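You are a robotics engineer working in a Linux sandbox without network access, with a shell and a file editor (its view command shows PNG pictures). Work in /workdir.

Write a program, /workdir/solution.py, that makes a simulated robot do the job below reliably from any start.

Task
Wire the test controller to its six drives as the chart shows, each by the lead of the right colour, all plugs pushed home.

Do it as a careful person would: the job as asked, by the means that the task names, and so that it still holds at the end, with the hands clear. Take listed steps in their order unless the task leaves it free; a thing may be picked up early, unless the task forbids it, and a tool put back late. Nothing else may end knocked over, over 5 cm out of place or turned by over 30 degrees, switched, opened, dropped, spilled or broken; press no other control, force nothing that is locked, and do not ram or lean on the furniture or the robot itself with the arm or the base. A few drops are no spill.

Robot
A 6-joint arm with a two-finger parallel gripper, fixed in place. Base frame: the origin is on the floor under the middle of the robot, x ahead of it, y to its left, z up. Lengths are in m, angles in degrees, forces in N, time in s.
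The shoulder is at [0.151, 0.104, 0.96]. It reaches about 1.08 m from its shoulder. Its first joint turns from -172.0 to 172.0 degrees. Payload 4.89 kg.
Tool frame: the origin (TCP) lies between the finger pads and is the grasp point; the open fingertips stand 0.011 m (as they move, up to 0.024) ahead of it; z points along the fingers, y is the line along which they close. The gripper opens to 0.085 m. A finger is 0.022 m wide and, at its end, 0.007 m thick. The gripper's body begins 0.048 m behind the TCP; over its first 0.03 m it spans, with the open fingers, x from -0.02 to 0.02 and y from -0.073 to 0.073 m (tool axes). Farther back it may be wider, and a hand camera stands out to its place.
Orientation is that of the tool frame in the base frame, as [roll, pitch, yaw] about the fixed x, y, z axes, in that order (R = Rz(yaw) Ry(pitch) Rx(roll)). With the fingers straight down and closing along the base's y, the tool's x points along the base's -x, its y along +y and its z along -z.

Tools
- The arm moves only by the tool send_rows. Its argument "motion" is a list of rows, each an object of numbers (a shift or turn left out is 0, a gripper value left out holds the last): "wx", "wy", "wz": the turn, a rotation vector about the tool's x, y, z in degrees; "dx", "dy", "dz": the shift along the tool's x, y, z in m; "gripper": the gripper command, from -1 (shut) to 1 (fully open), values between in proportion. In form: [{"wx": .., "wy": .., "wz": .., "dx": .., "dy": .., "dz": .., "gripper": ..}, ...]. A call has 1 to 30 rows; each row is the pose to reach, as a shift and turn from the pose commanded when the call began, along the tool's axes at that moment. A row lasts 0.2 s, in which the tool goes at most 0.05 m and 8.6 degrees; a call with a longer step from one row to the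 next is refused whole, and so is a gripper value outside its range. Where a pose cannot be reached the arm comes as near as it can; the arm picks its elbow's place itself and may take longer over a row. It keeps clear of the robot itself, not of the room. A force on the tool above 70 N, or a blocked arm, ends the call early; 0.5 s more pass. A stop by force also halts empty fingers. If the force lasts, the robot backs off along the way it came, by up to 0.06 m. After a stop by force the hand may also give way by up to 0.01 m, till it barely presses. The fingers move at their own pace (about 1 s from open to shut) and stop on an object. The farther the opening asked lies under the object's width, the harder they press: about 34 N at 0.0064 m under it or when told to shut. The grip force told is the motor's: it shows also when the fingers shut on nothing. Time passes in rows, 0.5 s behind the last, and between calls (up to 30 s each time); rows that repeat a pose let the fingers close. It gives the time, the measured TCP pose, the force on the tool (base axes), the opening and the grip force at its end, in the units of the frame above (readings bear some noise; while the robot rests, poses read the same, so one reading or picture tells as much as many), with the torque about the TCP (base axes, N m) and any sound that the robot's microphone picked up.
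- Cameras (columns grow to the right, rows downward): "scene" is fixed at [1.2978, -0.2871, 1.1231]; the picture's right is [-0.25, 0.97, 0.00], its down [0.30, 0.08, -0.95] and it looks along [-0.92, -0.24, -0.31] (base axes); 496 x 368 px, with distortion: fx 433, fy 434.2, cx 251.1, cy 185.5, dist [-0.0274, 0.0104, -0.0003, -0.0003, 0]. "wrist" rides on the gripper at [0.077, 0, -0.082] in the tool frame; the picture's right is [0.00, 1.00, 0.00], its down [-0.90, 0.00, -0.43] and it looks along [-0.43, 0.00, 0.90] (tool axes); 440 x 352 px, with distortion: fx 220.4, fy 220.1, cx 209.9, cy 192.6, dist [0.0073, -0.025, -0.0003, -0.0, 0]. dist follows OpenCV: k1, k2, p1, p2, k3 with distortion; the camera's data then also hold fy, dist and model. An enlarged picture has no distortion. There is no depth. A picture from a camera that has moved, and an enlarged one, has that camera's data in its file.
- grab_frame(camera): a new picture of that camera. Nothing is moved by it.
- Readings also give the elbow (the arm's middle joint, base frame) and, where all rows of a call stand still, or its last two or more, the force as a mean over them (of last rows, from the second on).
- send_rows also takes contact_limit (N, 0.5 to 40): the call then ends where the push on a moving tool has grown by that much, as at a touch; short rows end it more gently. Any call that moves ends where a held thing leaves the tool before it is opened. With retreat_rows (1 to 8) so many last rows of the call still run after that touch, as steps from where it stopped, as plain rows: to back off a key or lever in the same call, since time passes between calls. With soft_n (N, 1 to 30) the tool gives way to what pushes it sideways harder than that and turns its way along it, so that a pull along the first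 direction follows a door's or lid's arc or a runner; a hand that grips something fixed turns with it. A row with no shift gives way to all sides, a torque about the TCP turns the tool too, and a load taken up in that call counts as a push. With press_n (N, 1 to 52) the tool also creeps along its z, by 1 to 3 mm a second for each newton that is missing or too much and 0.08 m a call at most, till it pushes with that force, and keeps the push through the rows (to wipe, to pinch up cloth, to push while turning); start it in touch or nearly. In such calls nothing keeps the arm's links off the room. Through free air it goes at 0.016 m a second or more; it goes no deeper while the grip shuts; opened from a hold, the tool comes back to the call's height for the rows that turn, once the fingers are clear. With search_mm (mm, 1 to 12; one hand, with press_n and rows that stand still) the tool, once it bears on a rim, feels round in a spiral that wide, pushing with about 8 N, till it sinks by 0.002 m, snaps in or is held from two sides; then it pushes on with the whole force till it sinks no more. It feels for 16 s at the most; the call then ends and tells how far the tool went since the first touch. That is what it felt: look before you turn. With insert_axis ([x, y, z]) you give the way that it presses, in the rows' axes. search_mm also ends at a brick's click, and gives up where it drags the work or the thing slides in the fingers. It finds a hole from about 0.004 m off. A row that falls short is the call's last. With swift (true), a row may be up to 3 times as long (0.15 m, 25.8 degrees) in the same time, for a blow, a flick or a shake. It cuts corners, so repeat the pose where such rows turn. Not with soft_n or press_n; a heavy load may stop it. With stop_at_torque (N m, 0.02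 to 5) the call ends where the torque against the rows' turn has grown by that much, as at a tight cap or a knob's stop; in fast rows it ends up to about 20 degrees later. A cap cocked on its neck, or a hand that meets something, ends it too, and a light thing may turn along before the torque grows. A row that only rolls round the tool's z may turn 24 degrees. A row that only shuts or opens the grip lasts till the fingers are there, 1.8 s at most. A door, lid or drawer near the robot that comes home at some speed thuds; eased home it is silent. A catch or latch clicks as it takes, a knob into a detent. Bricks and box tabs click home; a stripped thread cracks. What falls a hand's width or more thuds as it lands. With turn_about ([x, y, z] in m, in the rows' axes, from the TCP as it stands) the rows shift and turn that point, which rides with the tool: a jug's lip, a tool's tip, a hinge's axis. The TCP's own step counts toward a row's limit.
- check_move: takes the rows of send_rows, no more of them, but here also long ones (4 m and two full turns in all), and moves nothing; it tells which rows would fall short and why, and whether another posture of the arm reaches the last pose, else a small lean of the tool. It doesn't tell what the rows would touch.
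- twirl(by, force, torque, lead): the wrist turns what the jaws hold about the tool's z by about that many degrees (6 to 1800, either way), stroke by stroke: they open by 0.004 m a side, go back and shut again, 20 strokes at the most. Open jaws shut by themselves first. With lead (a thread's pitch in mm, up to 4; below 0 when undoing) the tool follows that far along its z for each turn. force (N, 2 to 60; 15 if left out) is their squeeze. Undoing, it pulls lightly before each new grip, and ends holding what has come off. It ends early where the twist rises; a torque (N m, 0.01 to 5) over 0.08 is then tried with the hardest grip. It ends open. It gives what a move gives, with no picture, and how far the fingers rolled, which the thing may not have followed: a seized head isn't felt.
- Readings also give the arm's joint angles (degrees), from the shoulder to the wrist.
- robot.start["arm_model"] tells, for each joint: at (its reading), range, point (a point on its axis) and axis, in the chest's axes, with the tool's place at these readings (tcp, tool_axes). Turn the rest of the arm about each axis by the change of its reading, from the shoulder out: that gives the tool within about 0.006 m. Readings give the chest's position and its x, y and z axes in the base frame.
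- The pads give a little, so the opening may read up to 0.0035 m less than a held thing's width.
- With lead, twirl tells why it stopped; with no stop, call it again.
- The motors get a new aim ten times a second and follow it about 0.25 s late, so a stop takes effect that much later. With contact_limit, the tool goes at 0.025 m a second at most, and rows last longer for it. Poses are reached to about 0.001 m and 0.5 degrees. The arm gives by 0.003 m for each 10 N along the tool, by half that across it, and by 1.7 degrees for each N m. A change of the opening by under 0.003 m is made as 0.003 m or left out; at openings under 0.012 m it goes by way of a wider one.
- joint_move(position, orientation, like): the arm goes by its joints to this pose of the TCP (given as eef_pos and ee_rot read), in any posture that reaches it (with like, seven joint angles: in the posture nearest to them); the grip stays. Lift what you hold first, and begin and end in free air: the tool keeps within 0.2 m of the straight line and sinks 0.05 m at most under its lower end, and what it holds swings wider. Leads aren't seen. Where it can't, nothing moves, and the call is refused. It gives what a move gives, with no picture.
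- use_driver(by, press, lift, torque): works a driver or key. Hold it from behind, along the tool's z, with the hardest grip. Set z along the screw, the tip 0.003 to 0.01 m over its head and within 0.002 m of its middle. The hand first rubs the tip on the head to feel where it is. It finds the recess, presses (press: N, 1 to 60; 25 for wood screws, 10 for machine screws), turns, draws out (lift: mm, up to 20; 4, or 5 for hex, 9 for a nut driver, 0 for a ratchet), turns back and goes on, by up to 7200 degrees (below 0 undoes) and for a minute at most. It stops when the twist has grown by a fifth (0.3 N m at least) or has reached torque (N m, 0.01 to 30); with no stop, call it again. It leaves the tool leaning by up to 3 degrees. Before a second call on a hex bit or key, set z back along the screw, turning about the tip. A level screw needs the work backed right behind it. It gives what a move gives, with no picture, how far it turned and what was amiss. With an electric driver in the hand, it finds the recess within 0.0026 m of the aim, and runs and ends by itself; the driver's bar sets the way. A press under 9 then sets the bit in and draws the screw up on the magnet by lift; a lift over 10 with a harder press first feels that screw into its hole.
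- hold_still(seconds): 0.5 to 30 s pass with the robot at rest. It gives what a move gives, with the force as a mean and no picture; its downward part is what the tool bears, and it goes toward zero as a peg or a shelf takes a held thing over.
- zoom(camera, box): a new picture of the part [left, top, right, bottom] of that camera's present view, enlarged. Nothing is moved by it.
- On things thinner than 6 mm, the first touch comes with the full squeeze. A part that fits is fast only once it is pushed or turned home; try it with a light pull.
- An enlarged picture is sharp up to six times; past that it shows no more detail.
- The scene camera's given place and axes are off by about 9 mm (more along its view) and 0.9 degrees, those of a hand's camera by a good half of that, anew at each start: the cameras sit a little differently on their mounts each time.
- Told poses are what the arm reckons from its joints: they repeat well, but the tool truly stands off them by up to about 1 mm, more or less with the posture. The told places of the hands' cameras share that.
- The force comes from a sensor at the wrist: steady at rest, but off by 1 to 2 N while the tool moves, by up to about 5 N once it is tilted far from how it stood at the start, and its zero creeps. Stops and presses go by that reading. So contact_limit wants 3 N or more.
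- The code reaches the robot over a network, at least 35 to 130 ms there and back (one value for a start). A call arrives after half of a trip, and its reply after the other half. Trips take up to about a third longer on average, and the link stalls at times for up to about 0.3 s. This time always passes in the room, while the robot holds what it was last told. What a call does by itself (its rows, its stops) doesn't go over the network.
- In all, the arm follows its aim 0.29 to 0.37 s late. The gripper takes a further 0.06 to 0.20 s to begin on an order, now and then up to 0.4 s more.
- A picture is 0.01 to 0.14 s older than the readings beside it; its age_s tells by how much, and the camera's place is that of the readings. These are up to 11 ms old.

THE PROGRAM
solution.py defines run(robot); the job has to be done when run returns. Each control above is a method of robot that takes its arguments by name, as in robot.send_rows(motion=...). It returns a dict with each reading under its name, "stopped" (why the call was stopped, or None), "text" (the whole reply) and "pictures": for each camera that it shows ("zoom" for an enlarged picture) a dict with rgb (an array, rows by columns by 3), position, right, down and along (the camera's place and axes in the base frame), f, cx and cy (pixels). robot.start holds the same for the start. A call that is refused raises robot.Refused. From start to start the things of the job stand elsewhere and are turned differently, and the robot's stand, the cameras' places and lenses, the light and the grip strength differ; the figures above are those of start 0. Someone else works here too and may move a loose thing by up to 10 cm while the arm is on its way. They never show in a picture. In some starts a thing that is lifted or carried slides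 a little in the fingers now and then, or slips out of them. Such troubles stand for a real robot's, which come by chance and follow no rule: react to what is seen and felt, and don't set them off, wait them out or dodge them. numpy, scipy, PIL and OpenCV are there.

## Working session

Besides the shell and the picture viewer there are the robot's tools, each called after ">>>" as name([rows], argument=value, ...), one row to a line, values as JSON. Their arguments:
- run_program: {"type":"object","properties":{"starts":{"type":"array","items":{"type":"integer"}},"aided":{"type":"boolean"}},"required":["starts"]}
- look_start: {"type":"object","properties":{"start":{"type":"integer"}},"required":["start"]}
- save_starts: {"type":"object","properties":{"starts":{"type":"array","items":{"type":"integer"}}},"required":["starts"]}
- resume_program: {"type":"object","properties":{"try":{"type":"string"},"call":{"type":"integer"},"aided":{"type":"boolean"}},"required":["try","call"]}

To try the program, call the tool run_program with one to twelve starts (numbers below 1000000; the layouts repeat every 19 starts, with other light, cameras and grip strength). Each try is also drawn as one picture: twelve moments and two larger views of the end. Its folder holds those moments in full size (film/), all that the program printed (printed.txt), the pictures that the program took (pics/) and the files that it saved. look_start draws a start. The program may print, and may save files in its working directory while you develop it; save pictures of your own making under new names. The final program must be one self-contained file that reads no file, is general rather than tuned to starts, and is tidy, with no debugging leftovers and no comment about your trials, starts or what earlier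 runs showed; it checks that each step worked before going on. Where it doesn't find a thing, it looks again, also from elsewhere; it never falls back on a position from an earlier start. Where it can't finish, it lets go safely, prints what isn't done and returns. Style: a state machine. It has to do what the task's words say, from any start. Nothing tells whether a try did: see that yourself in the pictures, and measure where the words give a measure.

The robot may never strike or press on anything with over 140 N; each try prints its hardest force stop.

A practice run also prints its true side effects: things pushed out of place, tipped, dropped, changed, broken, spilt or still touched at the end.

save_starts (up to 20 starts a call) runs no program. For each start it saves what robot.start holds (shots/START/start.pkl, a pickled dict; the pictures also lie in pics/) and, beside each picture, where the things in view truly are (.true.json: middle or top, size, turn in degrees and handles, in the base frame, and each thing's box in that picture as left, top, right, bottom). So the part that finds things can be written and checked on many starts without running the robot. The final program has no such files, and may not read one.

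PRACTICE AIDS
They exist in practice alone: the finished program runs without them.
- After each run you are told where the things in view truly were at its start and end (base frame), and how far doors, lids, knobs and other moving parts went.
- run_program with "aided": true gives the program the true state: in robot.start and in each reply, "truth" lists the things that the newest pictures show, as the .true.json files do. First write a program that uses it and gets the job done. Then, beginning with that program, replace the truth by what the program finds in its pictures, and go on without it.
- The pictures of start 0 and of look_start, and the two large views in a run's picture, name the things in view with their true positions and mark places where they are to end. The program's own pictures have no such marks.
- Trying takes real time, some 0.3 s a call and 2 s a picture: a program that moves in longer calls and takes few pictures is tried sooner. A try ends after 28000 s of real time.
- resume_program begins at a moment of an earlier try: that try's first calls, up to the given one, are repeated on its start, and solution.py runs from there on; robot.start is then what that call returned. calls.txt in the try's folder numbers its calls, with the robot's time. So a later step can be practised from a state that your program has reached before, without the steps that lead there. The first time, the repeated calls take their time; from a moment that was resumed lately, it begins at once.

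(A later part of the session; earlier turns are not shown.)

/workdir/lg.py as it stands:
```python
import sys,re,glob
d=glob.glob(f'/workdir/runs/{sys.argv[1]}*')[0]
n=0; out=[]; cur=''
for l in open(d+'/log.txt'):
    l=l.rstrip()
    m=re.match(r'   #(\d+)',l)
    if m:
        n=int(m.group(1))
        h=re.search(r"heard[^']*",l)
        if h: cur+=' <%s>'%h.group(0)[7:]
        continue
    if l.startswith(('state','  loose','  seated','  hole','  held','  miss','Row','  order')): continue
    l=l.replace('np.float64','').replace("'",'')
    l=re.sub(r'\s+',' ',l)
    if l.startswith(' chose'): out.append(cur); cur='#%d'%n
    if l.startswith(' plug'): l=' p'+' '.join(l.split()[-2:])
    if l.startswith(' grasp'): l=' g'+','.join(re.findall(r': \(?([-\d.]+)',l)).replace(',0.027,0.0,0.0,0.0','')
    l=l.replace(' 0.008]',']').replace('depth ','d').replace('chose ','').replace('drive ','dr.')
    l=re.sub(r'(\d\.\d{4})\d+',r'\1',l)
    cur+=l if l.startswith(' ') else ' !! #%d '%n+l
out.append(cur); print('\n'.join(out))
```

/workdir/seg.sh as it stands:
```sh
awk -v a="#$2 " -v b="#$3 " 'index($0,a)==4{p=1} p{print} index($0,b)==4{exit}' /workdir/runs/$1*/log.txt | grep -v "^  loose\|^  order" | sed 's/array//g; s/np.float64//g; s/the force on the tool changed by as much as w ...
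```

```bash
cd /workdir && mkdir -p bak/v19 && cp src/*.py bak/v19/ && python3 lg.py 019_start410 | cut -c1-220 | head -120
```

```text
 drives [0.37, 0.2853, 0.2005] drives [-0.1997, -0.285, -0.3703] chart [red, orange, green, purple, yellow, white] [0 3 1 4 2 5]
#19 green [-0.238 0.133] -> aside p0.88 0.99 g0.0 p0.87 0.98 touch -0.0002 aside [-0.15 0.2] curl 1.0
#36 white [-0.094 0.117] -> dr.F [-0.06 0.15] p0.85 0.97 g0.0 p0.9 0.98 touch -0.0001 d0.007 <snap> d0.0111
#58 white [-0.157 0.156] -> F p0.77 1.0 g1.97,0.027,0.04,0.0,0.0 p0.85 0.85 unclear hold 0.17 False unclear hold 0.4 False !! #71 line_up: the plug sits badly in the fingers aside [-0.11 0.2]
#80 white [-0.125 0.203] -> F p0.82 0.94 g0.0 p0.87 0.95 touch -0.0003 d0.0075 <snap> d0.0118 curl 1.0
#100 purple [0.312 0.074] -> dr.D [-0.02 0.21] p0.91 0.95 g0.0 p0.91 0.97 d0.007 <snap> d0.0118
#121 purple [-0.035 0.17] -> D p0.92 0.98 g0.0 p0.9 0.92 touch -0.0003 unclear hold 0.39 False d0.0083 <snap> d0.0124 curl 1.0
#141 red [0.173 0.05] -> A [0.28 0.22] p0.84 0.99 g0.0 p0.76 0.97 d0.008 <snap> d0.0123
#162 red [0.423 0.142] -> dr.A p0.9 1.0 g0.0 p0.93 0.95 d0.0097 <snap> d0.0146 curl 1.0
#181 yellow [0.062 0.093] -> E [0.21 0.2] p0.92 0.96 g0.0 p0.89 0.97 touch -0.0 d0.0078 <snap> d0.0121
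#203 yellow [0.114 0.179] -> dr.E p0.81 1.0 g0.0 p0.89 0.94 touch -0.0003 d0.0087 <snap> d0.0129 curl 1.0
#223 green [-0.195 0.239] -> C [0.28 0.22] p0.31 0.64 g0.265 p0.29 0.29 !! #228 take_plug: the plug has moved curl -1.0
#234 green [-0.205 0.183] -> dr.C [0.01 0.2] p0.87 0.8 g2.123,0.022,0.024,0.0,0.0 p0.9 0.92 touch -0.0004 unclear hold 0.43 False unclear hold 0.41 False !! #250 line_up: the plug sits badly in the fingers aside [0.29 0.
#259 orange [0.094 0.178] -> dr.B [0.07 0.21] p0.91 0.94 g0.0 p0.94 0.99 touch -0.0 <thud> d0.008 <snap> d0.012
#287 orange [-0.003 0.176] -> B p0.88 0.98 g0.0 p0.86 0.95 touch -0.0001 d0.0088 <snap> d0.0131
#313 green [-0.478 0.077] -> drag !! #313 drag_cord: the green lead cant be taken anywhere
#323 green [-0.478 0.077] -> drag !! #323 drag_cord: the green lead cant be taken anywhere
#333 green [-0.478 0.076] -> drag !! #333 drag_cord: the green lead cant be taken anywhere
#343 green [-0.478 0.076] -> drag !! #343 drag_cord: the green lead cant be taken anywhere
#353 green [-0.478 0.075] -> drag !! #353 drag_cord: the green lead cant be taken anywhere
#361 green [-0.478 0.076] -> drag !! #361 drag_cord: the green lead cant be taken anywhere
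#369 green [-0.479 0.077] -> drag !! #369 drag_cord: the green lead cant be taken anywhere
#377 green [-0.478 0.076] -> drag !! #377 drag_cord: the green lead cant be taken anywhere
#389 green [-0.476 0.075] -> drag !! #389 drag_cord: the green lead cant be taken anywhere
#399 green [-0.478 0.077] -> drag !! #399 drag_cord: the green lead cant be taken anywhere
#411 green [-0.478 0.077] -> drag !! #411 drag_cord: the green lead cant be taken anywhere
#423 green [-0.478 0.076] -> drag !! #423 drag_cord: the green lead cant be taken anywhere
#433 green [-0.478 0.077] -> drag !! #433 drag_cord: the green lead cant be taken anywhere
#443 green [-0.478 0.076] -> drag !! #443 drag_cord: the green lead cant be taken anywhere
#453 green [-0.478 0.077] -> drag !! #453 drag_cord: the green lead cant be taken anywhere
#463 green [-0.478 0.077] -> drag !! #463 drag_cord: the green lead cant be taken anywhere
#473 green [-0.476 0.075] -> drag !! #473 drag_cord: the green lead cant be taken anywhere
#483 green [-0.478 0.076] -> drag !! #483 drag_cord: the green lead cant be taken anywhere
#493 green [-0.478 0.077] -> drag !! #493 drag_cord: the green lead cant be taken anywhere
#503 green [-0.478 0.076] -> drag !! #503 drag_cord: the green lead cant be taken anywhere
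#513 green [-0.478 0.077] -> drag !! #513 drag_cord: the green lead cant be taken anywhere
#523 green [-0.478 0.076] -> drag !! #523 drag_cord: the green lead cant be taken anywhere
#533 green [-0.478 0.077] -> drag !! #533 drag_cord: the green lead cant be taken anywhere
#543 green [-0.478 0.077] -> drag !! #543 drag_cord: the green lead cant be taken anywhere
#553 green [-0.478 0.077] -> drag !! #553 drag_cord: the green lead cant be taken anywhere
#563 green [-0.476 0.047] -> drag !! #563 drag_cord: the green lead cant be taken anywhere
#573 green [-0.478 0.076] -> drag !! #573 drag_cord: the green lead cant be taken anywhere
#583 green [-0.478 0.077] -> drag !! #583 drag_cord: the green lead cant be taken anywhere
#593 green [-0.478 0.077] -> drag !! #593 drag_cord: the green lead cant be taken anywhere
#603 green [-0.479 0.077] -> drag !! #603 drag_cord: the green lead cant be taken anywhere
#613 green [-0.479 0.076] -> drag !! #613 drag_cord: the green lead cant be taken anywhere !! #625 Not sure: the red plug in port A wasnt seen to be home. !! #625 Not sure: the orange plug in port B wasnt seen to be home
```

```bash
cd /workdir && python3 lg.py 019_start401 | cut -c1-220 | head -90
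```

```text
 drives [0.37, 0.2853, 0.2008] drives [-0.1997, -0.2848, -0.3698] chart [red, orange, green, purple, yellow, white] [0 3 1 4 2 5]
#21 green [-0.198 0.131] -> aside p0.75 0.96 g0.0 p0.84 0.96 aside [-0.2 0.2] curl 1.0
#37 white [-0.059 0.096] -> dr.F [-0.07 0.18] p0.79 0.96 g0.0 p0.88 0.96 d0.007 <snap> d0.0114
#58 white [-0.135 0.159] -> F p0.5 1.0 g1.621,0.027,0.008,0.0,0.0 p0.74 0.69 d0.0109 <snap> d0.0156 curl 1.0
#79 orange [-0.333 0.151] -> dr.B [0.02 0.21] p0.82 0.99 g0.0 p0.83 0.96 d0.0082 <snap> d0.0125
#100 orange [0.049 0.027] -> B p0.94 1.0 g0.5 p0.93 0.95 d0.0088 <snap> d0.0131 curl -0.37
#119 purple [0.295 0.204] -> D [-0.3 0.2] p0.81 0.99 g0.0 p0.88 0.91 !! #128 lay_out: a move fell short (stopped in row 8: the held thing left the tool; the commanded pose is now the measured one) curl -1.0
#132 purple [0.302 0.196] -> D [-0.3 0.2] p0.84 0.98 g0.0 p0.86 0.89 d0.0081 <snap> d0.0124
#153 purple [-0.246 0.185] -> dr.D p0.61 0.99 g0.128,0.027,0.004,0.0,0.0 p0.77 0.72 d0.0027 searched, d0.0077 d0.0076 <snap> d0.0183 curl -1.0
#176 red [0.218 0.095] -> dr.A [0.29 0.21] p0.87 0.96 g0.0 p0.9 0.92 unclear hold 0.46 False !! #189 line_up: the plug sits badly in the fingers aside [0.36 0.2] curl 1.0
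#197 yellow [0.132 0.109] -> E [0.21 0.2] p0.88 0.98 g0.0 p0.89 0.95 d0.0028 <snap> searched, d0.0124 d0.0125
#219 yellow [0.204 0.165] -> dr.E p0.75 0.99 g0.0 p0.37 0.0 !! #223 take_plug: the plug has moved
#228 yellow [0.177 0.024] -> dr.E p0.94 1.0 g0.75 p0.93 0.95 d0.0093 <snap> d0.0138 curl 1.0
#247 green [-0.21 0.193] -> C [0.27 0.21] p0.88 0.94 g1.37,0.022,-0.02,-0.008,0.0 p0.84 0.89 touch -0.0037 !! #259 lay_out: a move fell short (stopped in row 5: the held thing left the tool; the commanded pose is now the
#264 green [-0.219 0.183] -> C [0.27 0.21] p0.83 0.98 g1.745,0.022,-0.028,-0.008,0.0 p0.83 0.85 d0.008 <snap> d0.0127
#287 green [0.218 0.18] -> dr.C p0.8 0.97 g0.0 p0.85 0.9 slid [-0.7 -0. 1.8] -2 d0.01 <snap> d0.0144 curl 1.0
#306 red [0.348 0.185] -> A [0.28 0.21] p0.82 0.92 g3.278,0.022,-0.04,0.0,0.0 p0.88 0.92 touch -0.0038 !! #316 take_plug: the fingers dont hold the plug alone curl 1.0
#321 red [0.325 0.088] -> A [0.28 0.21] p0.88 0.99 g0.3 p0.52 0.19 !! #325 take_plug: the plug has moved curl 1.0
#330 red [0.384 0.03] -> A [0.28 0.21] p0.87 0.98 g0.5 p0.91 0.95 d0.0088 <snap> d0.0131
#351 red [0.262 0.286] -> dr.A p0.87 0.98 g0.0 p0.91 0.95 d0.0095 <snap> d0.0131 !! #387 check_sockets: a move fell short (None) !! #408 check_sockets: a move fell short (None) !! #429 check_sockets: a move fell short (N
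```

```bash
cd /workdir && bash seg.sh 019_start410 229 300 200
```

```text
   #229 t=435.1 send n=1  p=[0.1246, -0.375, 0.8144] r=[-174.2, 0.1, -96.7] F=[-0.02, 0.73, 0.16] gap=0.0312  
   #230 t=438.0 send n=6 {'contact_limit': 6} p=[0.119, -0.3743, 0.8677] r=[-177.5, -4.6, -96.6] F=[-0.1, 0.4, -1.1] gap=0.0312  
state survey
   #231 t=442.9 send n=21  p=[0.2829, -0.4674, 1.1013] r=[-177.6, -3.7, 48.7] F=[-0.4, 0.3, -1.3] gap=0.0312  
   #232 t=445.0 send n=7  p=[0.3306, -0.4955, 1.1674] r=[-179.7, -6.9, 90.4] F=[0.3, 0.8, -0.6] gap=0.0312  
   #233 zoom
   #234 zoom
state choose
  curl -1.0
  chose green [-0.205  0.183  0.008] -> dr.C [0.01  0.2   0.008]
state inspect
   #235 t=449.5 send n=11  p=[0.1145, -0.5099, 0.8586] r=[179.6, -0.2, 80.2] F=[0.0, 0.5, -0.3] gap=0.0272  
   #236 zoom
  plug [-0.204   0.1845  0.0087] [-0.1517 -0.9884 -0.0101] 0.87 0.8
  grasp {'cost': (2.123), 'opening': (0.022), 'entry': (0.024), 'hold': (0.0), 'back_out': (0.0)} [ 0.  0. -1.]
state take_plug
   #237 t=451.4 send n=4  p=[0.1266, -0.4455, 0.8137] r=[179.9, 0.0, 81.1] F=[0.0, 0.5, -0.4] gap=0.0221  
   #238 zoom
  plug [-0.2041  0.1845  0.0082] [-0.1511 -0.9884 -0.0145] 0.9 0.92
   #239 t=453.0 send n=4  p=[0.1245, -0.4587, 0.7825] r=[179.9, 0.0, 81.2] F=[0.2, 0.8, 0.0] gap=0.0221  
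   #240 t=454.6 send n=4 {'contact_limit': 5} p=[0.1226, -0.4587, 0.7674] r=[179.9, 0.0, 81.1] F=[0.6, 0.2, -0.3] gap=0.0221  
   #241 t=456.7 send n=7 {'contact_limit': 6} p=[0.1265, -0.4345, 0.7676] r=[179.9, 0.0, 81.1] F=[0.3, 0.2, -0.3] gap=0.0221  
   #242 t=458.2 send n=3 {'contact_limit': 4} p=[0.1265, -0.4347, 0.7635] r=[179.9, 0.0, 81.7] F=[0.0, 0.3, 0.0] gap=0.0221 row 3: LIMIT 
  touch -0.0004
   #243 t=459.2 send n=1  p=[0.1263, -0.4345, 0.7647] r=[-179.5, 0.0, 81.1] F=[-0.1, 0.0, -0.4] gap=0.0221  
   #244 t=460.6 send n=1  p=[0.1263, -0.4345, 0.7648] r=[-179.6, 0.0, 81.1] F=[0.23, 0.06, -0.25] gap=0.0152  
   #245 zoom
  unclear hold 0.43 False
state lay_out
   #246 t=465.4 send n=18  p=[0.125, -0.5005, 1.1661] r=[179.8, -0.3, 90.0] F=[0.2, 0.5, -1.8] gap=0.0152  
   #247 t=467.8 send n=8  p=[0.3138, -0.4942, 1.1673] r=[179.7, 0.2, 90.4] F=[0.2, 0.4, -1.2] gap=0.0152  
   #248 t=473.5 send n=25  p=[0.615, -0.5532, 0.8506] r=[-179.6, -0.2, 90.4] F=[0.3, 0.4, -0.2] gap=0.0152  
state lower
   #249 t=475.7 send n=7  p=[0.6165, -0.5687, 0.793] r=[179.9, 0.0, 89.9] F=[-0.1, 0.4, -0.4] gap=0.0152  
state line_up
   #250 zoom
  unclear hold 0.41 False
line_up: the plug sits badly in the fingers
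state recover
   #251 t=477.8 send n=4  p=[0.616, -0.5512, 0.7931] r=[179.9, 0.0, 89.9] F=[0.5, -0.4, -0.5] gap=0.0152  
state set_aside
  aside [0.29  0.21  0.008]
   #252 t=484.5 send n=9 {'contact_limit': 7} p=[0.6205, -0.407, 0.7927] r=[179.9, 0.0, 90.4] F=[-0.1, -0.1, -0.4] gap=0.0152  
   #253 t=486.0 send n=4 {'contact_limit': 4} p=[0.6206, -0.407, 0.7762] r=[179.9, 0.0, 90.4] F=[0.0, -0.1, 0.2] gap=0.0152  
   #254 t=487.8 send n=5 {'contact_limit': 4} p=[0.6204, -0.4073, 0.7676] r=[179.9, 0.0, 90.4] F=[0.3, 0.3, 0.3] gap=0.0152  
state let_go
   #255 t=488.9 send n=1  p=[0.6205, -0.4073, 0.7677] r=[179.9, 0.0, 90.4] F=[0.22, 0.42, 0.4] gap=0.0259  
   #256 t=492.4 send n=8 {'contact_limit': 6} p=[0.6204, -0.407, 0.8369] r=[179.9, 0.0, 90.4] F=[0.0, 0.6, -0.7] gap=0.0259  
state survey
   #257 t=495.8 send n=13  p=[0.3299, -0.4935, 1.1683] r=[179.8, -6.9, 90.0] F=[0.6, 0.4, -1.1] gap=0.0259  
   #258 zoom
   #259 zoom
state choose
  curl 1.0
  chose orange [0.094 0.178 0.008] -> dr.B [0.07  0.21  0.008]
state inspect
   #260 t=499.5 send n=9  p=[0.3863, -0.5066, 0.8589] r=[-179.7, 0.2, 60.1] F=[-0.2, 0.4, 0.1] gap=0.0259  
   #261 zoom
  plug [0.0958 0.1775 0.009 ] [-0.4275 -0.9039 -0.009 ] 0.91 0.94
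  grasp {'cost': (0.0), 'opening': (0.027), 'entry': (0.0), 'hold': (0.0), 'back_out': (0.0)} [ 0.  0. -1.]
state take_plug
   #262 t=501.3 send n=4  p=[0.4285, -0.4421, 0.814] r=[179.8, 0.0, 64.5] F=[-0.1, 0.3, -0.2] gap=0.0259  
   #263 zoom
  plug [0.096  0.1775 0.0084] [-0.4239 -0.9056 -0.0081] 0.94 0.99
   #264 t=503.0 send n=4  p=[0.4283, -0.4411, 0.7827] r=[179.8, 0.0, 65.0] F=[-0.2, 0.1, 0.0] gap=0.0259  
   #265 t=505.8 send n=9 {'contact_limit': 4} p=[0.4263, -0.4407, 0.7631] r=[179.9, -0.1, 64.5] F=[0.0, 0.4, 0.2] gap=0.0259 row 9: LIMIT 
  touch -0.0
   #266 t=506.7 send n=1  p=[0.4264, -0.4409, 0.7643] r=[179.8, 0.0, 64.5] F=[0.2, 0.5, -0.3] gap=0.0259  
   #267 t=508.1 send n=1  p=[0.4264, -0.4409, 0.7642] r=[179.8, 0.0, 65.0] F=[0.04, 0.39, -0.37] gap=0.016  
   #268 zoom
  held (([0.0004, 0.0023, 0.0181]), ([-1.,  0., -0.])) 0.98 was (([ 0.0004, -0.    ,  0.0181]), ([-1., -0., -0.])) seen [0.0013 0.0023 0.0165] [-1.      0.0026  0.005 ]
state lay_out
   #269 t=512.5 send n=18  p=[0.426, -0.5004, 1.166] r=[179.7, -0.2, 89.9] F=[0.4, 0.6, -1.6] gap=0.016  ['heard: thud']
   #270 t=513.6 send n=2  p=[0.4246, -0.4844, 1.1658] r=[-179.8, -0.2, 90.3] F=[0.5, -0.1, -1.0] gap=0.016  
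   #271 t=519.2 send n=24  p=[0.1293, -0.5557, 0.852] r=[-180.0, 0.3, 90.4] F=[0.2, 0.4, -0.4] gap=0.016  
state lower
   #272 t=521.2 send n=6  p=[0.1286, -0.5703, 0.7918] r=[179.8, -0.2, 89.9] F=[0.2, 0.4, -0.3] gap=0.0157  
state line_up
   #273 zoom
  held (([0.0004, 0.0024, 0.0181]), ([-1., -0., -0.])) 0.94 was (([0.0004, 0.0023, 0.0181]), ([-1.,  0., -0.])) seen [0.0008 0.0024 0.0169] [-1.     -0.001  -0.0024]
  hole [0.0004 0.     0.0002]
state enter
   #274 t=522.6 send n=3  p=[0.1319, -0.5845, 0.792] r=[180.0, 0.3, 90.3] F=[0.2, 0.6, -0.9] gap=0.0157  
  miss [-0.0026 -0.0028  0.    ]
   #275 t=525.1 send n=13 {'contact_limit': 12} p=[0.1306, -0.5955, 0.7925] r=[-179.8, -0.3, 90.0] F=[0.5, 0.0, -1.2] gap=0.016 row 9: LIMIT 
  depth 0.008
state push_home
   #276 t=527.1 send n=10 {'contact_limit': 18} p=[0.1308, -0.5996, 0.7925] r=[-179.6, -0.6, 90.0] F=[0.5, 1.0, -1.0] gap=0.016 row 7: LIMIT ['heard: snap']
  depth 0.012
state let_go
   #277 t=528.5 send n=1  p=[0.1317, -0.5996, 0.7925] r=[-180.0, 0.0, 90.0] F=[0.16, 0.63, -0.75] gap=0.0264  
   #278 t=532.0 send n=8 {'contact_limit': 6} p=[0.1315, -0.6001, 0.8627] r=[-180.0, 0.0, 90.0] F=[0.1, 0.2, -0.8] gap=0.0264  
state survey
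   #279 t=535.0 send n=11  p=[0.3302, -0.495, 1.1671] r=[-180.0, -7.0, 90.4] F=[0.2, 0.1, -1.2] gap=0.0264  
   #280 zoom
   #281 zoom
   #282 t=538.1 send n=8  p=[0.5462, -0.4588, 1.0649] r=[179.7, -10.3, 90.4] F=[-0.3, 0.2, -0.7] gap=0.0264  
   #283 zoom
   #284 t=541.4 send n=12  p=[0.1156, -0.4601, 1.0651] r=[179.9, -10.0, 90.2] F=[0.4, 0.0, -1.0] gap=0.0264  
   #285 zoom
state check_sockets
   #286 t=544.3 send n=7  p=[0.0909, -0.6176, 0.907] r=[-179.9, -0.2, 90.2] F=[0.1, 0.7, -0.2] gap=0.0264  
   #287 zoom
  seated purple -0.1 0.99 1.0
state choose
  chose orange [-0.003  0.176  0.008] -> B 
state inspect
   #288 t=547.6 send n=11  p=[0.402, -0.4709, 0.8606] r=[-179.9, 0.4, 159.8] F=[-0.3, 0.1, -0.2] gap=0.0264  
   #289 zoom
  plug [-0.0023  0.1771  0.0088] [ 0.966  -0.2585 -0.0018] 0.88 0.98
  grasp {'cost': (0.0), 'opening': (0.027), 'entry': (0.0), 'hold': (0.0), 'back_out': (0.0)} [ 0.  0. -1.]
state take_plug
   #290 t=549.6 send n=5  p=[0.3283, -0.4408, 0.813] r=[179.6, -0.1, 164.9] F=[-0.2, 0.4, -0.3] gap=0.0264  
   #291 zoom
  plug [-0.0023  0.1773  0.0076] [ 0.9666 -0.2562 -0.002 ] 0.86 0.95
   #292 t=551.1 send n=3  p=[0.3295, -0.4411, 0.7838] r=[-179.9, 0.0, 165.4] F=[-0.3, 0.5, 0.0] gap=0.0264  
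   #293 t=553.9 send n=9 {'contact_limit': 4} p=[0.328, -0.4405, 0.7632] r=[-180.0, -0.1, 164.9] F=[0.0, 0.7, 0.4] gap=0.0264 row 9: LIMIT 
  touch -0.0001
   #294 t=554.9 send n=1  p=[0.3281, -0.4405, 0.7643] r=[-179.9, -0.1, 164.9] F=[-0.1, 0.4, 0.0] gap=0.0264  
   #295 t=556.4 send n=1  p=[0.3281, -0.4405, 0.7642] r=[-179.9, -0.1, 164.9] F=[-0.1, 0.53, -0.16] gap=0.0157  
   #296 zoom
  held (([-0.0004,  0.0023,  0.0181]), ([-1.    ,  0.    , -0.0018])) 0.93 was (([-0.0004, -0.    ,  0.0181]), ([-1.    ,  0.    , -0.0018])) seen [0.0007 0.0023 0.0168] [-1.      0.0009 -0.0018]
state carry
   #297 t=565.2 send n=16 {'contact_limit': 7} p=[0.3963, -0.5287, 0.8516] r=[179.7, 0.0, 90.5] F=[-0.7, 0.3, -0.7] gap=0.0157  
state lower
   #298 t=567.6 send n=8  p=[0.3958, -0.5687, 0.7927] r=[179.7, 0.1, 90.1] F=[0.0, 0.4, -0.5] gap=0.0157  
state line_up
   #299 zoom
  held (([-0.0004,  0.0024,  0.0181]), ([-1.    ,  0.    , -0.0018])) 0.96 was (([-0.0004,  0.0023,  0.0181]), ([-1.    ,  0.    , -0.0018])) seen [0.0003 0.0024 0.0172] [-1.      0.0054 -0.0078]
  hole [0.0005 0.     0.0005]
state enter
   #300 t=569.3 send n=4  p=[0.3995, -0.5819, 0.7922] r=[-179.9, -0.6, 90.1] F=[-0.5, 0.7, -0.8] gap=0.0157  
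```

```bash
cd /workdir && bash seg.sh 019_start401 370 410 220; cat src/a_base.py | sed -n 150,347p
```

```text
   #370 zoom
state check_sockets
   #371 t=675.9 send n=12  p=[0.1542, -0.6648, 0.9079] r=[-179.7, -0.2, 90.0] F=[-0.2, -0.6, 0.2] gap=0.0265  
   #372 zoom
  seated white -0.1 0.95 1.0
   #373 zoom
  seated purple -0.2 0.95 1.0
   #374 t=678.0 send n=6  p=[0.3253, -0.6666, 0.9087] r=[179.9, -0.1, 90.0] F=[-0.9, -0.6, -0.1] gap=0.0265  
   #375 zoom
  seated orange -0.3 0.97 1.0
   #376 zoom
  seated white -0.1 0.88 1.0
   #377 t=680.1 send n=5  p=[0.4578, -0.6659, 0.9077] r=[179.8, -0.1, 90.0] F=[-0.5, -0.4, 0.1] gap=0.0265  
   #378 zoom
  seated yellow -0.5 0.96 1.0
   #379 zoom
  seated purple -0.6 0.96 1.0
   #380 zoom
  seated green -0.6 0.92 1.0
   #381 t=682.2 send n=5  p=[0.5926, -0.6657, 0.9077] r=[-179.9, -0.1, 90.0] F=[-0.6, -1.4, -0.1] gap=0.0265  
   #382 zoom
  seated orange -0.8 0.95 1.0
   #383 zoom
  seated red -1.0 0.97 1.0
   #384 t=684.5 send n=5  p=[0.7261, -0.665, 0.9079] r=[172.7, 9.5, 89.6] F=[-1.0, -0.9, -0.6] gap=0.0265  
   #385 zoom
  seated yellow -1.1 0.95 1.0
   #386 zoom
  seated green -1.4 0.9 1.0
   #387 t=686.2 send n=6  p=[0.7435, -0.6641, 0.9069] r=[173.6, 8.8, 89.8] F=[-0.2, -0.8, -0.7] gap=0.0265  
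check_sockets: a move fell short (None)
state recover
state let_go
   #388 t=687.3 send n=1  p=[0.7431, -0.6649, 0.9073] r=[173.5, 8.8, 89.8] F=[-0.28, -0.6, -0.23] gap=0.0313  
state survey
   #389 t=690.2 send n=11  p=[0.4799, -0.545, 1.1695] r=[179.8, -7.0, 89.9] F=[-0.1, -0.8, -0.1] gap=0.0313  
   #390 zoom
   #391 zoom
state check_sockets
   #392 t=694.0 send n=12  p=[0.155, -0.6674, 0.9079] r=[-179.8, -0.3, 90.2] F=[0.2, -0.8, -0.4] gap=0.0313  
   #393 zoom
  seated white -0.1 0.91 1.0
   #394 zoom
  seated purple -0.2 0.97 1.0
   #395 t=696.1 send n=6  p=[0.3257, -0.6654, 0.9079] r=[180.0, 0.3, 90.2] F=[-0.6, -1.1, 0.2] gap=0.0313  
   #396 zoom
  seated orange -0.6 0.92 1.0
   #397 zoom
  seated white -0.4 0.88 1.0
   #398 t=698.1 send n=5  p=[0.4569, -0.6654, 0.9081] r=[-180.0, -0.3, 90.1] F=[-0.2, -0.8, -0.1] gap=0.0313  
   #399 zoom
  seated yellow -0.7 0.96 1.0
   #400 zoom
  seated purple -0.7 0.97 1.0
   #401 zoom
  seated green -0.7 0.89 1.0
   #402 t=700.4 send n=5  p=[0.5926, -0.6656, 0.9081] r=[-180.0, -0.3, 90.1] F=[-0.4, -0.8, -0.4] gap=0.0313  
   #403 zoom
  seated orange -0.9 0.97 1.0
   #404 zoom
  seated red -1.1 0.97 1.0
   #405 t=702.4 send n=5  p=[0.7261, -0.6655, 0.9086] r=[172.6, 9.5, 89.4] F=[-0.9, -0.7, -0.5] gap=0.0313  
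   #406 zoom
  seated yellow -1.2 0.95 1.0
   #407 zoom
  seated green -1.5 0.94 1.0
   #408 t=704.3 send n=6  p=[0.7436, -0.6646, 0.9082] r=[173.1, 8.6, 89.5] F=[-0.9, -0.9, -0.3] gap=0.0313  
check_sockets: a move fell short (None)
state recover
state let_go
   #409 t=705.4 send n=1  p=[0.7436, -0.6646, 0.9083] r=[173.1, 8.5, 89.5] F=[-0.99, -0.63, -0.53] gap=0.0363  
state survey
   #410 t=708.4 send n=11  p=[0.4803, -0.5453, 1.1695] r=[-179.8, -6.7, 90.1] F=[0.4, -0.6, -0.1] gap=0.0363  
                           cv2.INTER_LINEAR, borderMode=cv2.BORDER_REPLICATE)
        return values, self.inside(pixels)


def patch(centre, across, down, half_width, half_height, step):
    """A grid of points on a plane, with `centre` in its middle."""
    columns = np.arange(-round(half_width / step), round(half_width / step) + 1) * step
    rows = np.arange(-round(half_height / step), round(half_height / step) + 1) * step
    return centre + columns[None, :, None] * across + rows[:, None, None] * down


def grey(rgb):
    return cv2.cvtColor(rgb, cv2.COLOR_RGB2GRAY).astype(np.float32)


def disc(radius):
    return cv2.getStructuringElement(cv2.MORPH_ELLIPSE, (2 * radius + 1, 2 * radius + 1))


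# --------------------------------------------------------------------------------------- arm

class Trouble(Exception):
    """A step didn't work as it should."""


class Arm:
    """Motion in the base frame, reach, and the hand camera."""

    JOINTS = [0, 1, 3, 4, 5, 6]

    def __init__(self, robot):
        self.robot = robot
        self.sounds = []
        self.fix = np.zeros(6)
        self.note(robot.start)
        model = robot.start["arm_model"]
        chest, chest_axes = np.array(robot.start["chest position"]), np.array(robot.start["chest axes"])
        self.home = np.radians(model["at"])[self.JOINTS]
        self.limits = np.radians(model["range"])[self.JOINTS]
        self.limits[0, 0] = np.radians(MAST_ANGLE)
        self.pivots = chest + np.array(model["point"])[self.JOINTS] @ chest_axes
        self.hinges = unit(np.array(model["axis"])[self.JOINTS] @ chest_axes)
        self.home_place, self.home_axes = self.place, self.axes
        self.wrist = robot.start["pictures"]["wrist"]
        first = View(self.wrist)
        self.mount_place = (first.told_place - self.place) @ self.axes
        self.mount_axes = self.axes.T @ first.told_axes

    def note(self, reply):
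        self.reply = reply
        self.place = np.array(reply["eef_pos"], float)
        self.axes = Rotation.from_euler("xyz", reply["ee_rot"], degrees=True).as_matrix()
        self.joints = np.radians(reply["joint angles"])[self.JOINTS]
        self.force = np.array(reply.get("mean force", reply["ft_force"]), float)
        self.gap = float(reply["finger_gap"])
        self.sounds += [line for line in reply["text"].splitlines() if line.startswith("heard")]

    def heard(self, word):
        return any(word in line for line in self.sounds)

    def solve(self, place, axes):
        """Joint angles for a pose in the arm's present posture, or None if it has none."""
        joints = self.joints.copy()
        swing = np.radians(wrap(self.azimuth(place) - self.azimuth(self.place)))
        joints[0] += swing
        joints[2] = np.clip(joints[2], 0.9, 2.0)
        joints[5] += swing - np.radians(wrap(split_axes(axes)[0] - split_axes(self.axes)[0]))
        for _ in range(30):
            rotation, shift, pivots, hinges = np.eye(3), np.zeros(3), [], []
            steps = turn(self.hinges * (joints - self.home)[:, None])
            for pivot, hinge, step in zip(self.pivots, self.hinges, steps):
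                pivots.append(rotation @ pivot + shift)
                hinges.append(rotation @ hinge)
                rotation = rotation @ step
                shift = pivots[-1] - rotation @ pivot
            tcp = rotation @ self.home_place + shift
            twist = Rotation.from_matrix(axes @ (rotation @ self.home_axes).T).as_rotvec()
            error = np.r_[place - tcp, 0.3 * twist]
            if np.linalg.norm(error) < 5e-4:
                joints[5] = np.radians(wrap(np.degrees(joints[5])))
                return joints
            jacobian = np.vstack([np.cross(hinges, tcp - np.array(pivots)).T, 0.3 * np.array(hinges).T])
            change = np.linalg.solve(jacobian.T @ jacobian + 1e-4 * np.eye(6), jacobian.T @ error)
            joints += change * min(1.0, 0.5 / np.abs(change).max())
            joints[2] = max(joints[2], 0.1)
        return None

    def reaches(self, place, axes):
        joints = self.solve(place, axes)
        if joints is None:
            return False
        spare = np.radians([2, 2, 14, 2, 2, 1.5])
        return bool(np.all((joints > self.limits[:, 0] + spare) & (joints < self.limits[:, 1] - 0.03)))

    def azimuth(self, place):
        return heading_of(place - self.pivots[0])

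    def lean_to_reach(self, place, axes):
        """`axes`, leaned outward or away from the mast no more than it takes to reach `place`."""
        hinges = np.array([level(self.azimuth(place) - 97.0), level(self.azimuth(place) + 173.0)])
        for lean in sorted(product(range(0, 50, 4), range(0, 37, 4)), key=np.linalg.norm):
            leaned = turn(np.radians(lean) @ hinges) @ axes
            if self.reaches(place, leaned):
                return leaned
        return axes

    def rows(self, motion, **options):
        self.note(self.robot.send_rows(motion=motion, **options))
        return self.reply["stopped"]

    def follow(self, poses, opening=None, **options):
        """Go through poses that are one row apart; tells why it stopped early, or None."""
        poses = list(poses)
        while poses:
            motion = []
            while poses and len(motion) < 30:
                twist = Rotation.from_matrix(self.axes.T @ poses[0][1]).as_rotvec(degrees=True)
                if motion and np.linalg.norm(twist) > 150:
                    break
                shift = (poses.pop(0)[0] - self.place) @ self.axes
                row = dict(zip(("dx", "dy", "dz", "wx", "wy", "wz"), map(float, np.r_[shift, twist])))
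                if opening is not None:
                    row["gripper"] = grip_command(opening)
                motion.append(row)
            stopped = self.rows(motion, **options)
            if stopped:
                return stopped
        return None

    def path(self, goals, step):
        """Rows through the goals, turning the hand the way that its last joint allows."""
        place, (heading, lean) = self.place, split_axes(self.axes)
        roll = np.degrees(self.joints[5])
        poses = []
        for goal, axes in goals:
            goal_heading, goal_lean = split_axes(axes)
            joints = self.solve(goal, axes)
            swing = wrap(self.azimuth(goal) - self.azimuth(place))
            spin = wrap(goal_heading - heading)
            goal_roll = wrap(roll + swing - spin) if joints is None else np.degrees(joints[5])
            spin -= 360.0 * round((goal_roll - (roll + swing - spin)) / 360.0)
            angle = np.hypot(spin, np.degrees(np.linalg.norm(goal_lean - lean)))
            count = int(np.ceil(max(np.linalg.norm(goal - place) / step, angle / 7.0, 1.0)))
            for share in np.arange(1, count + 1) / count:
                poses.append((place + share * (goal - place),
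                              turn(lean + share * (goal_lean - lean)) @ hand_axes(heading + share * spin)))
            place, heading, lean, roll = goal, goal_heading, goal_lean, goal_roll
        return poses

    def move(self, *goals, step=0.04, opening=None):
        """Move through (place, axes) goals in free air and check the arrival."""
        for _ in range(2):
            poses = self.path(goals, step)
            stopped = self.follow(poses + poses[-1:], opening)
            miss = np.linalg.norm(self.place - goals[-1][0])
            if not stopped and miss < 0.006:
                return
            if stopped or miss > 0.02:
                break
            goals = goals[-1:]
        raise Trouble(f"a move fell short ({stopped})")

    def feel(self, goal, limit, step=0.004, axes=None):
        """Move slowly toward `goal`; tells whether something pushed back by `limit` newtons."""
        poses = self.path([(goal, self.axes if axes is None else axes)], step)
        return self.follow(poses, contact_limit=limit) is not None

    def grip(self, opening):
        self.rows([{"gripper": grip_command(opening)}])

    def rest(self, seconds=0.5):
        self.note(self.robot.hold_still(seconds=seconds))

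    def camera_pose(self, camera_place, axes):
        """The hand's pose that puts its camera at a place."""
        return camera_place - axes @ self.mount_place, axes

    def look(self, at=None, zoom=1.0):
        """A picture of the hand camera, enlarged round the point `at` if one is given."""
        if at is None:
            return self.take(self.robot.grab_frame(camera="wrist")["pictures"]["wrist"])
        axes = self.axes @ self.mount_axes
        now = dict(self.wrist, position=self.place + self.axes @ self.mount_place,
                   right=axes[:, 0], down=axes[:, 1], along=axes[:, 2])
        full = np.array(self.wrist["rgb"].shape[1::-1], float)
        corner = np.clip(View(now, self.fix).project(at) - full / zoom / 2, 0, full - full / zoom)
        box = [int(v) for v in np.r_[corner, corner + full / zoom]]
        return self.take(self.robot.zoom(camera="wrist", box=box)["pictures"]["zoom"])

    def take(self, picture):
        view = View(picture, self.fix)
        self.axes = view.told_axes @ self.mount_axes.T
        self.place = view.told_place - self.axes @ self.mount_place
        return view


def grip_command(opening):
    return float(np.clip(2 * opening / FULL_OPENING - 1, -1, 1))
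```

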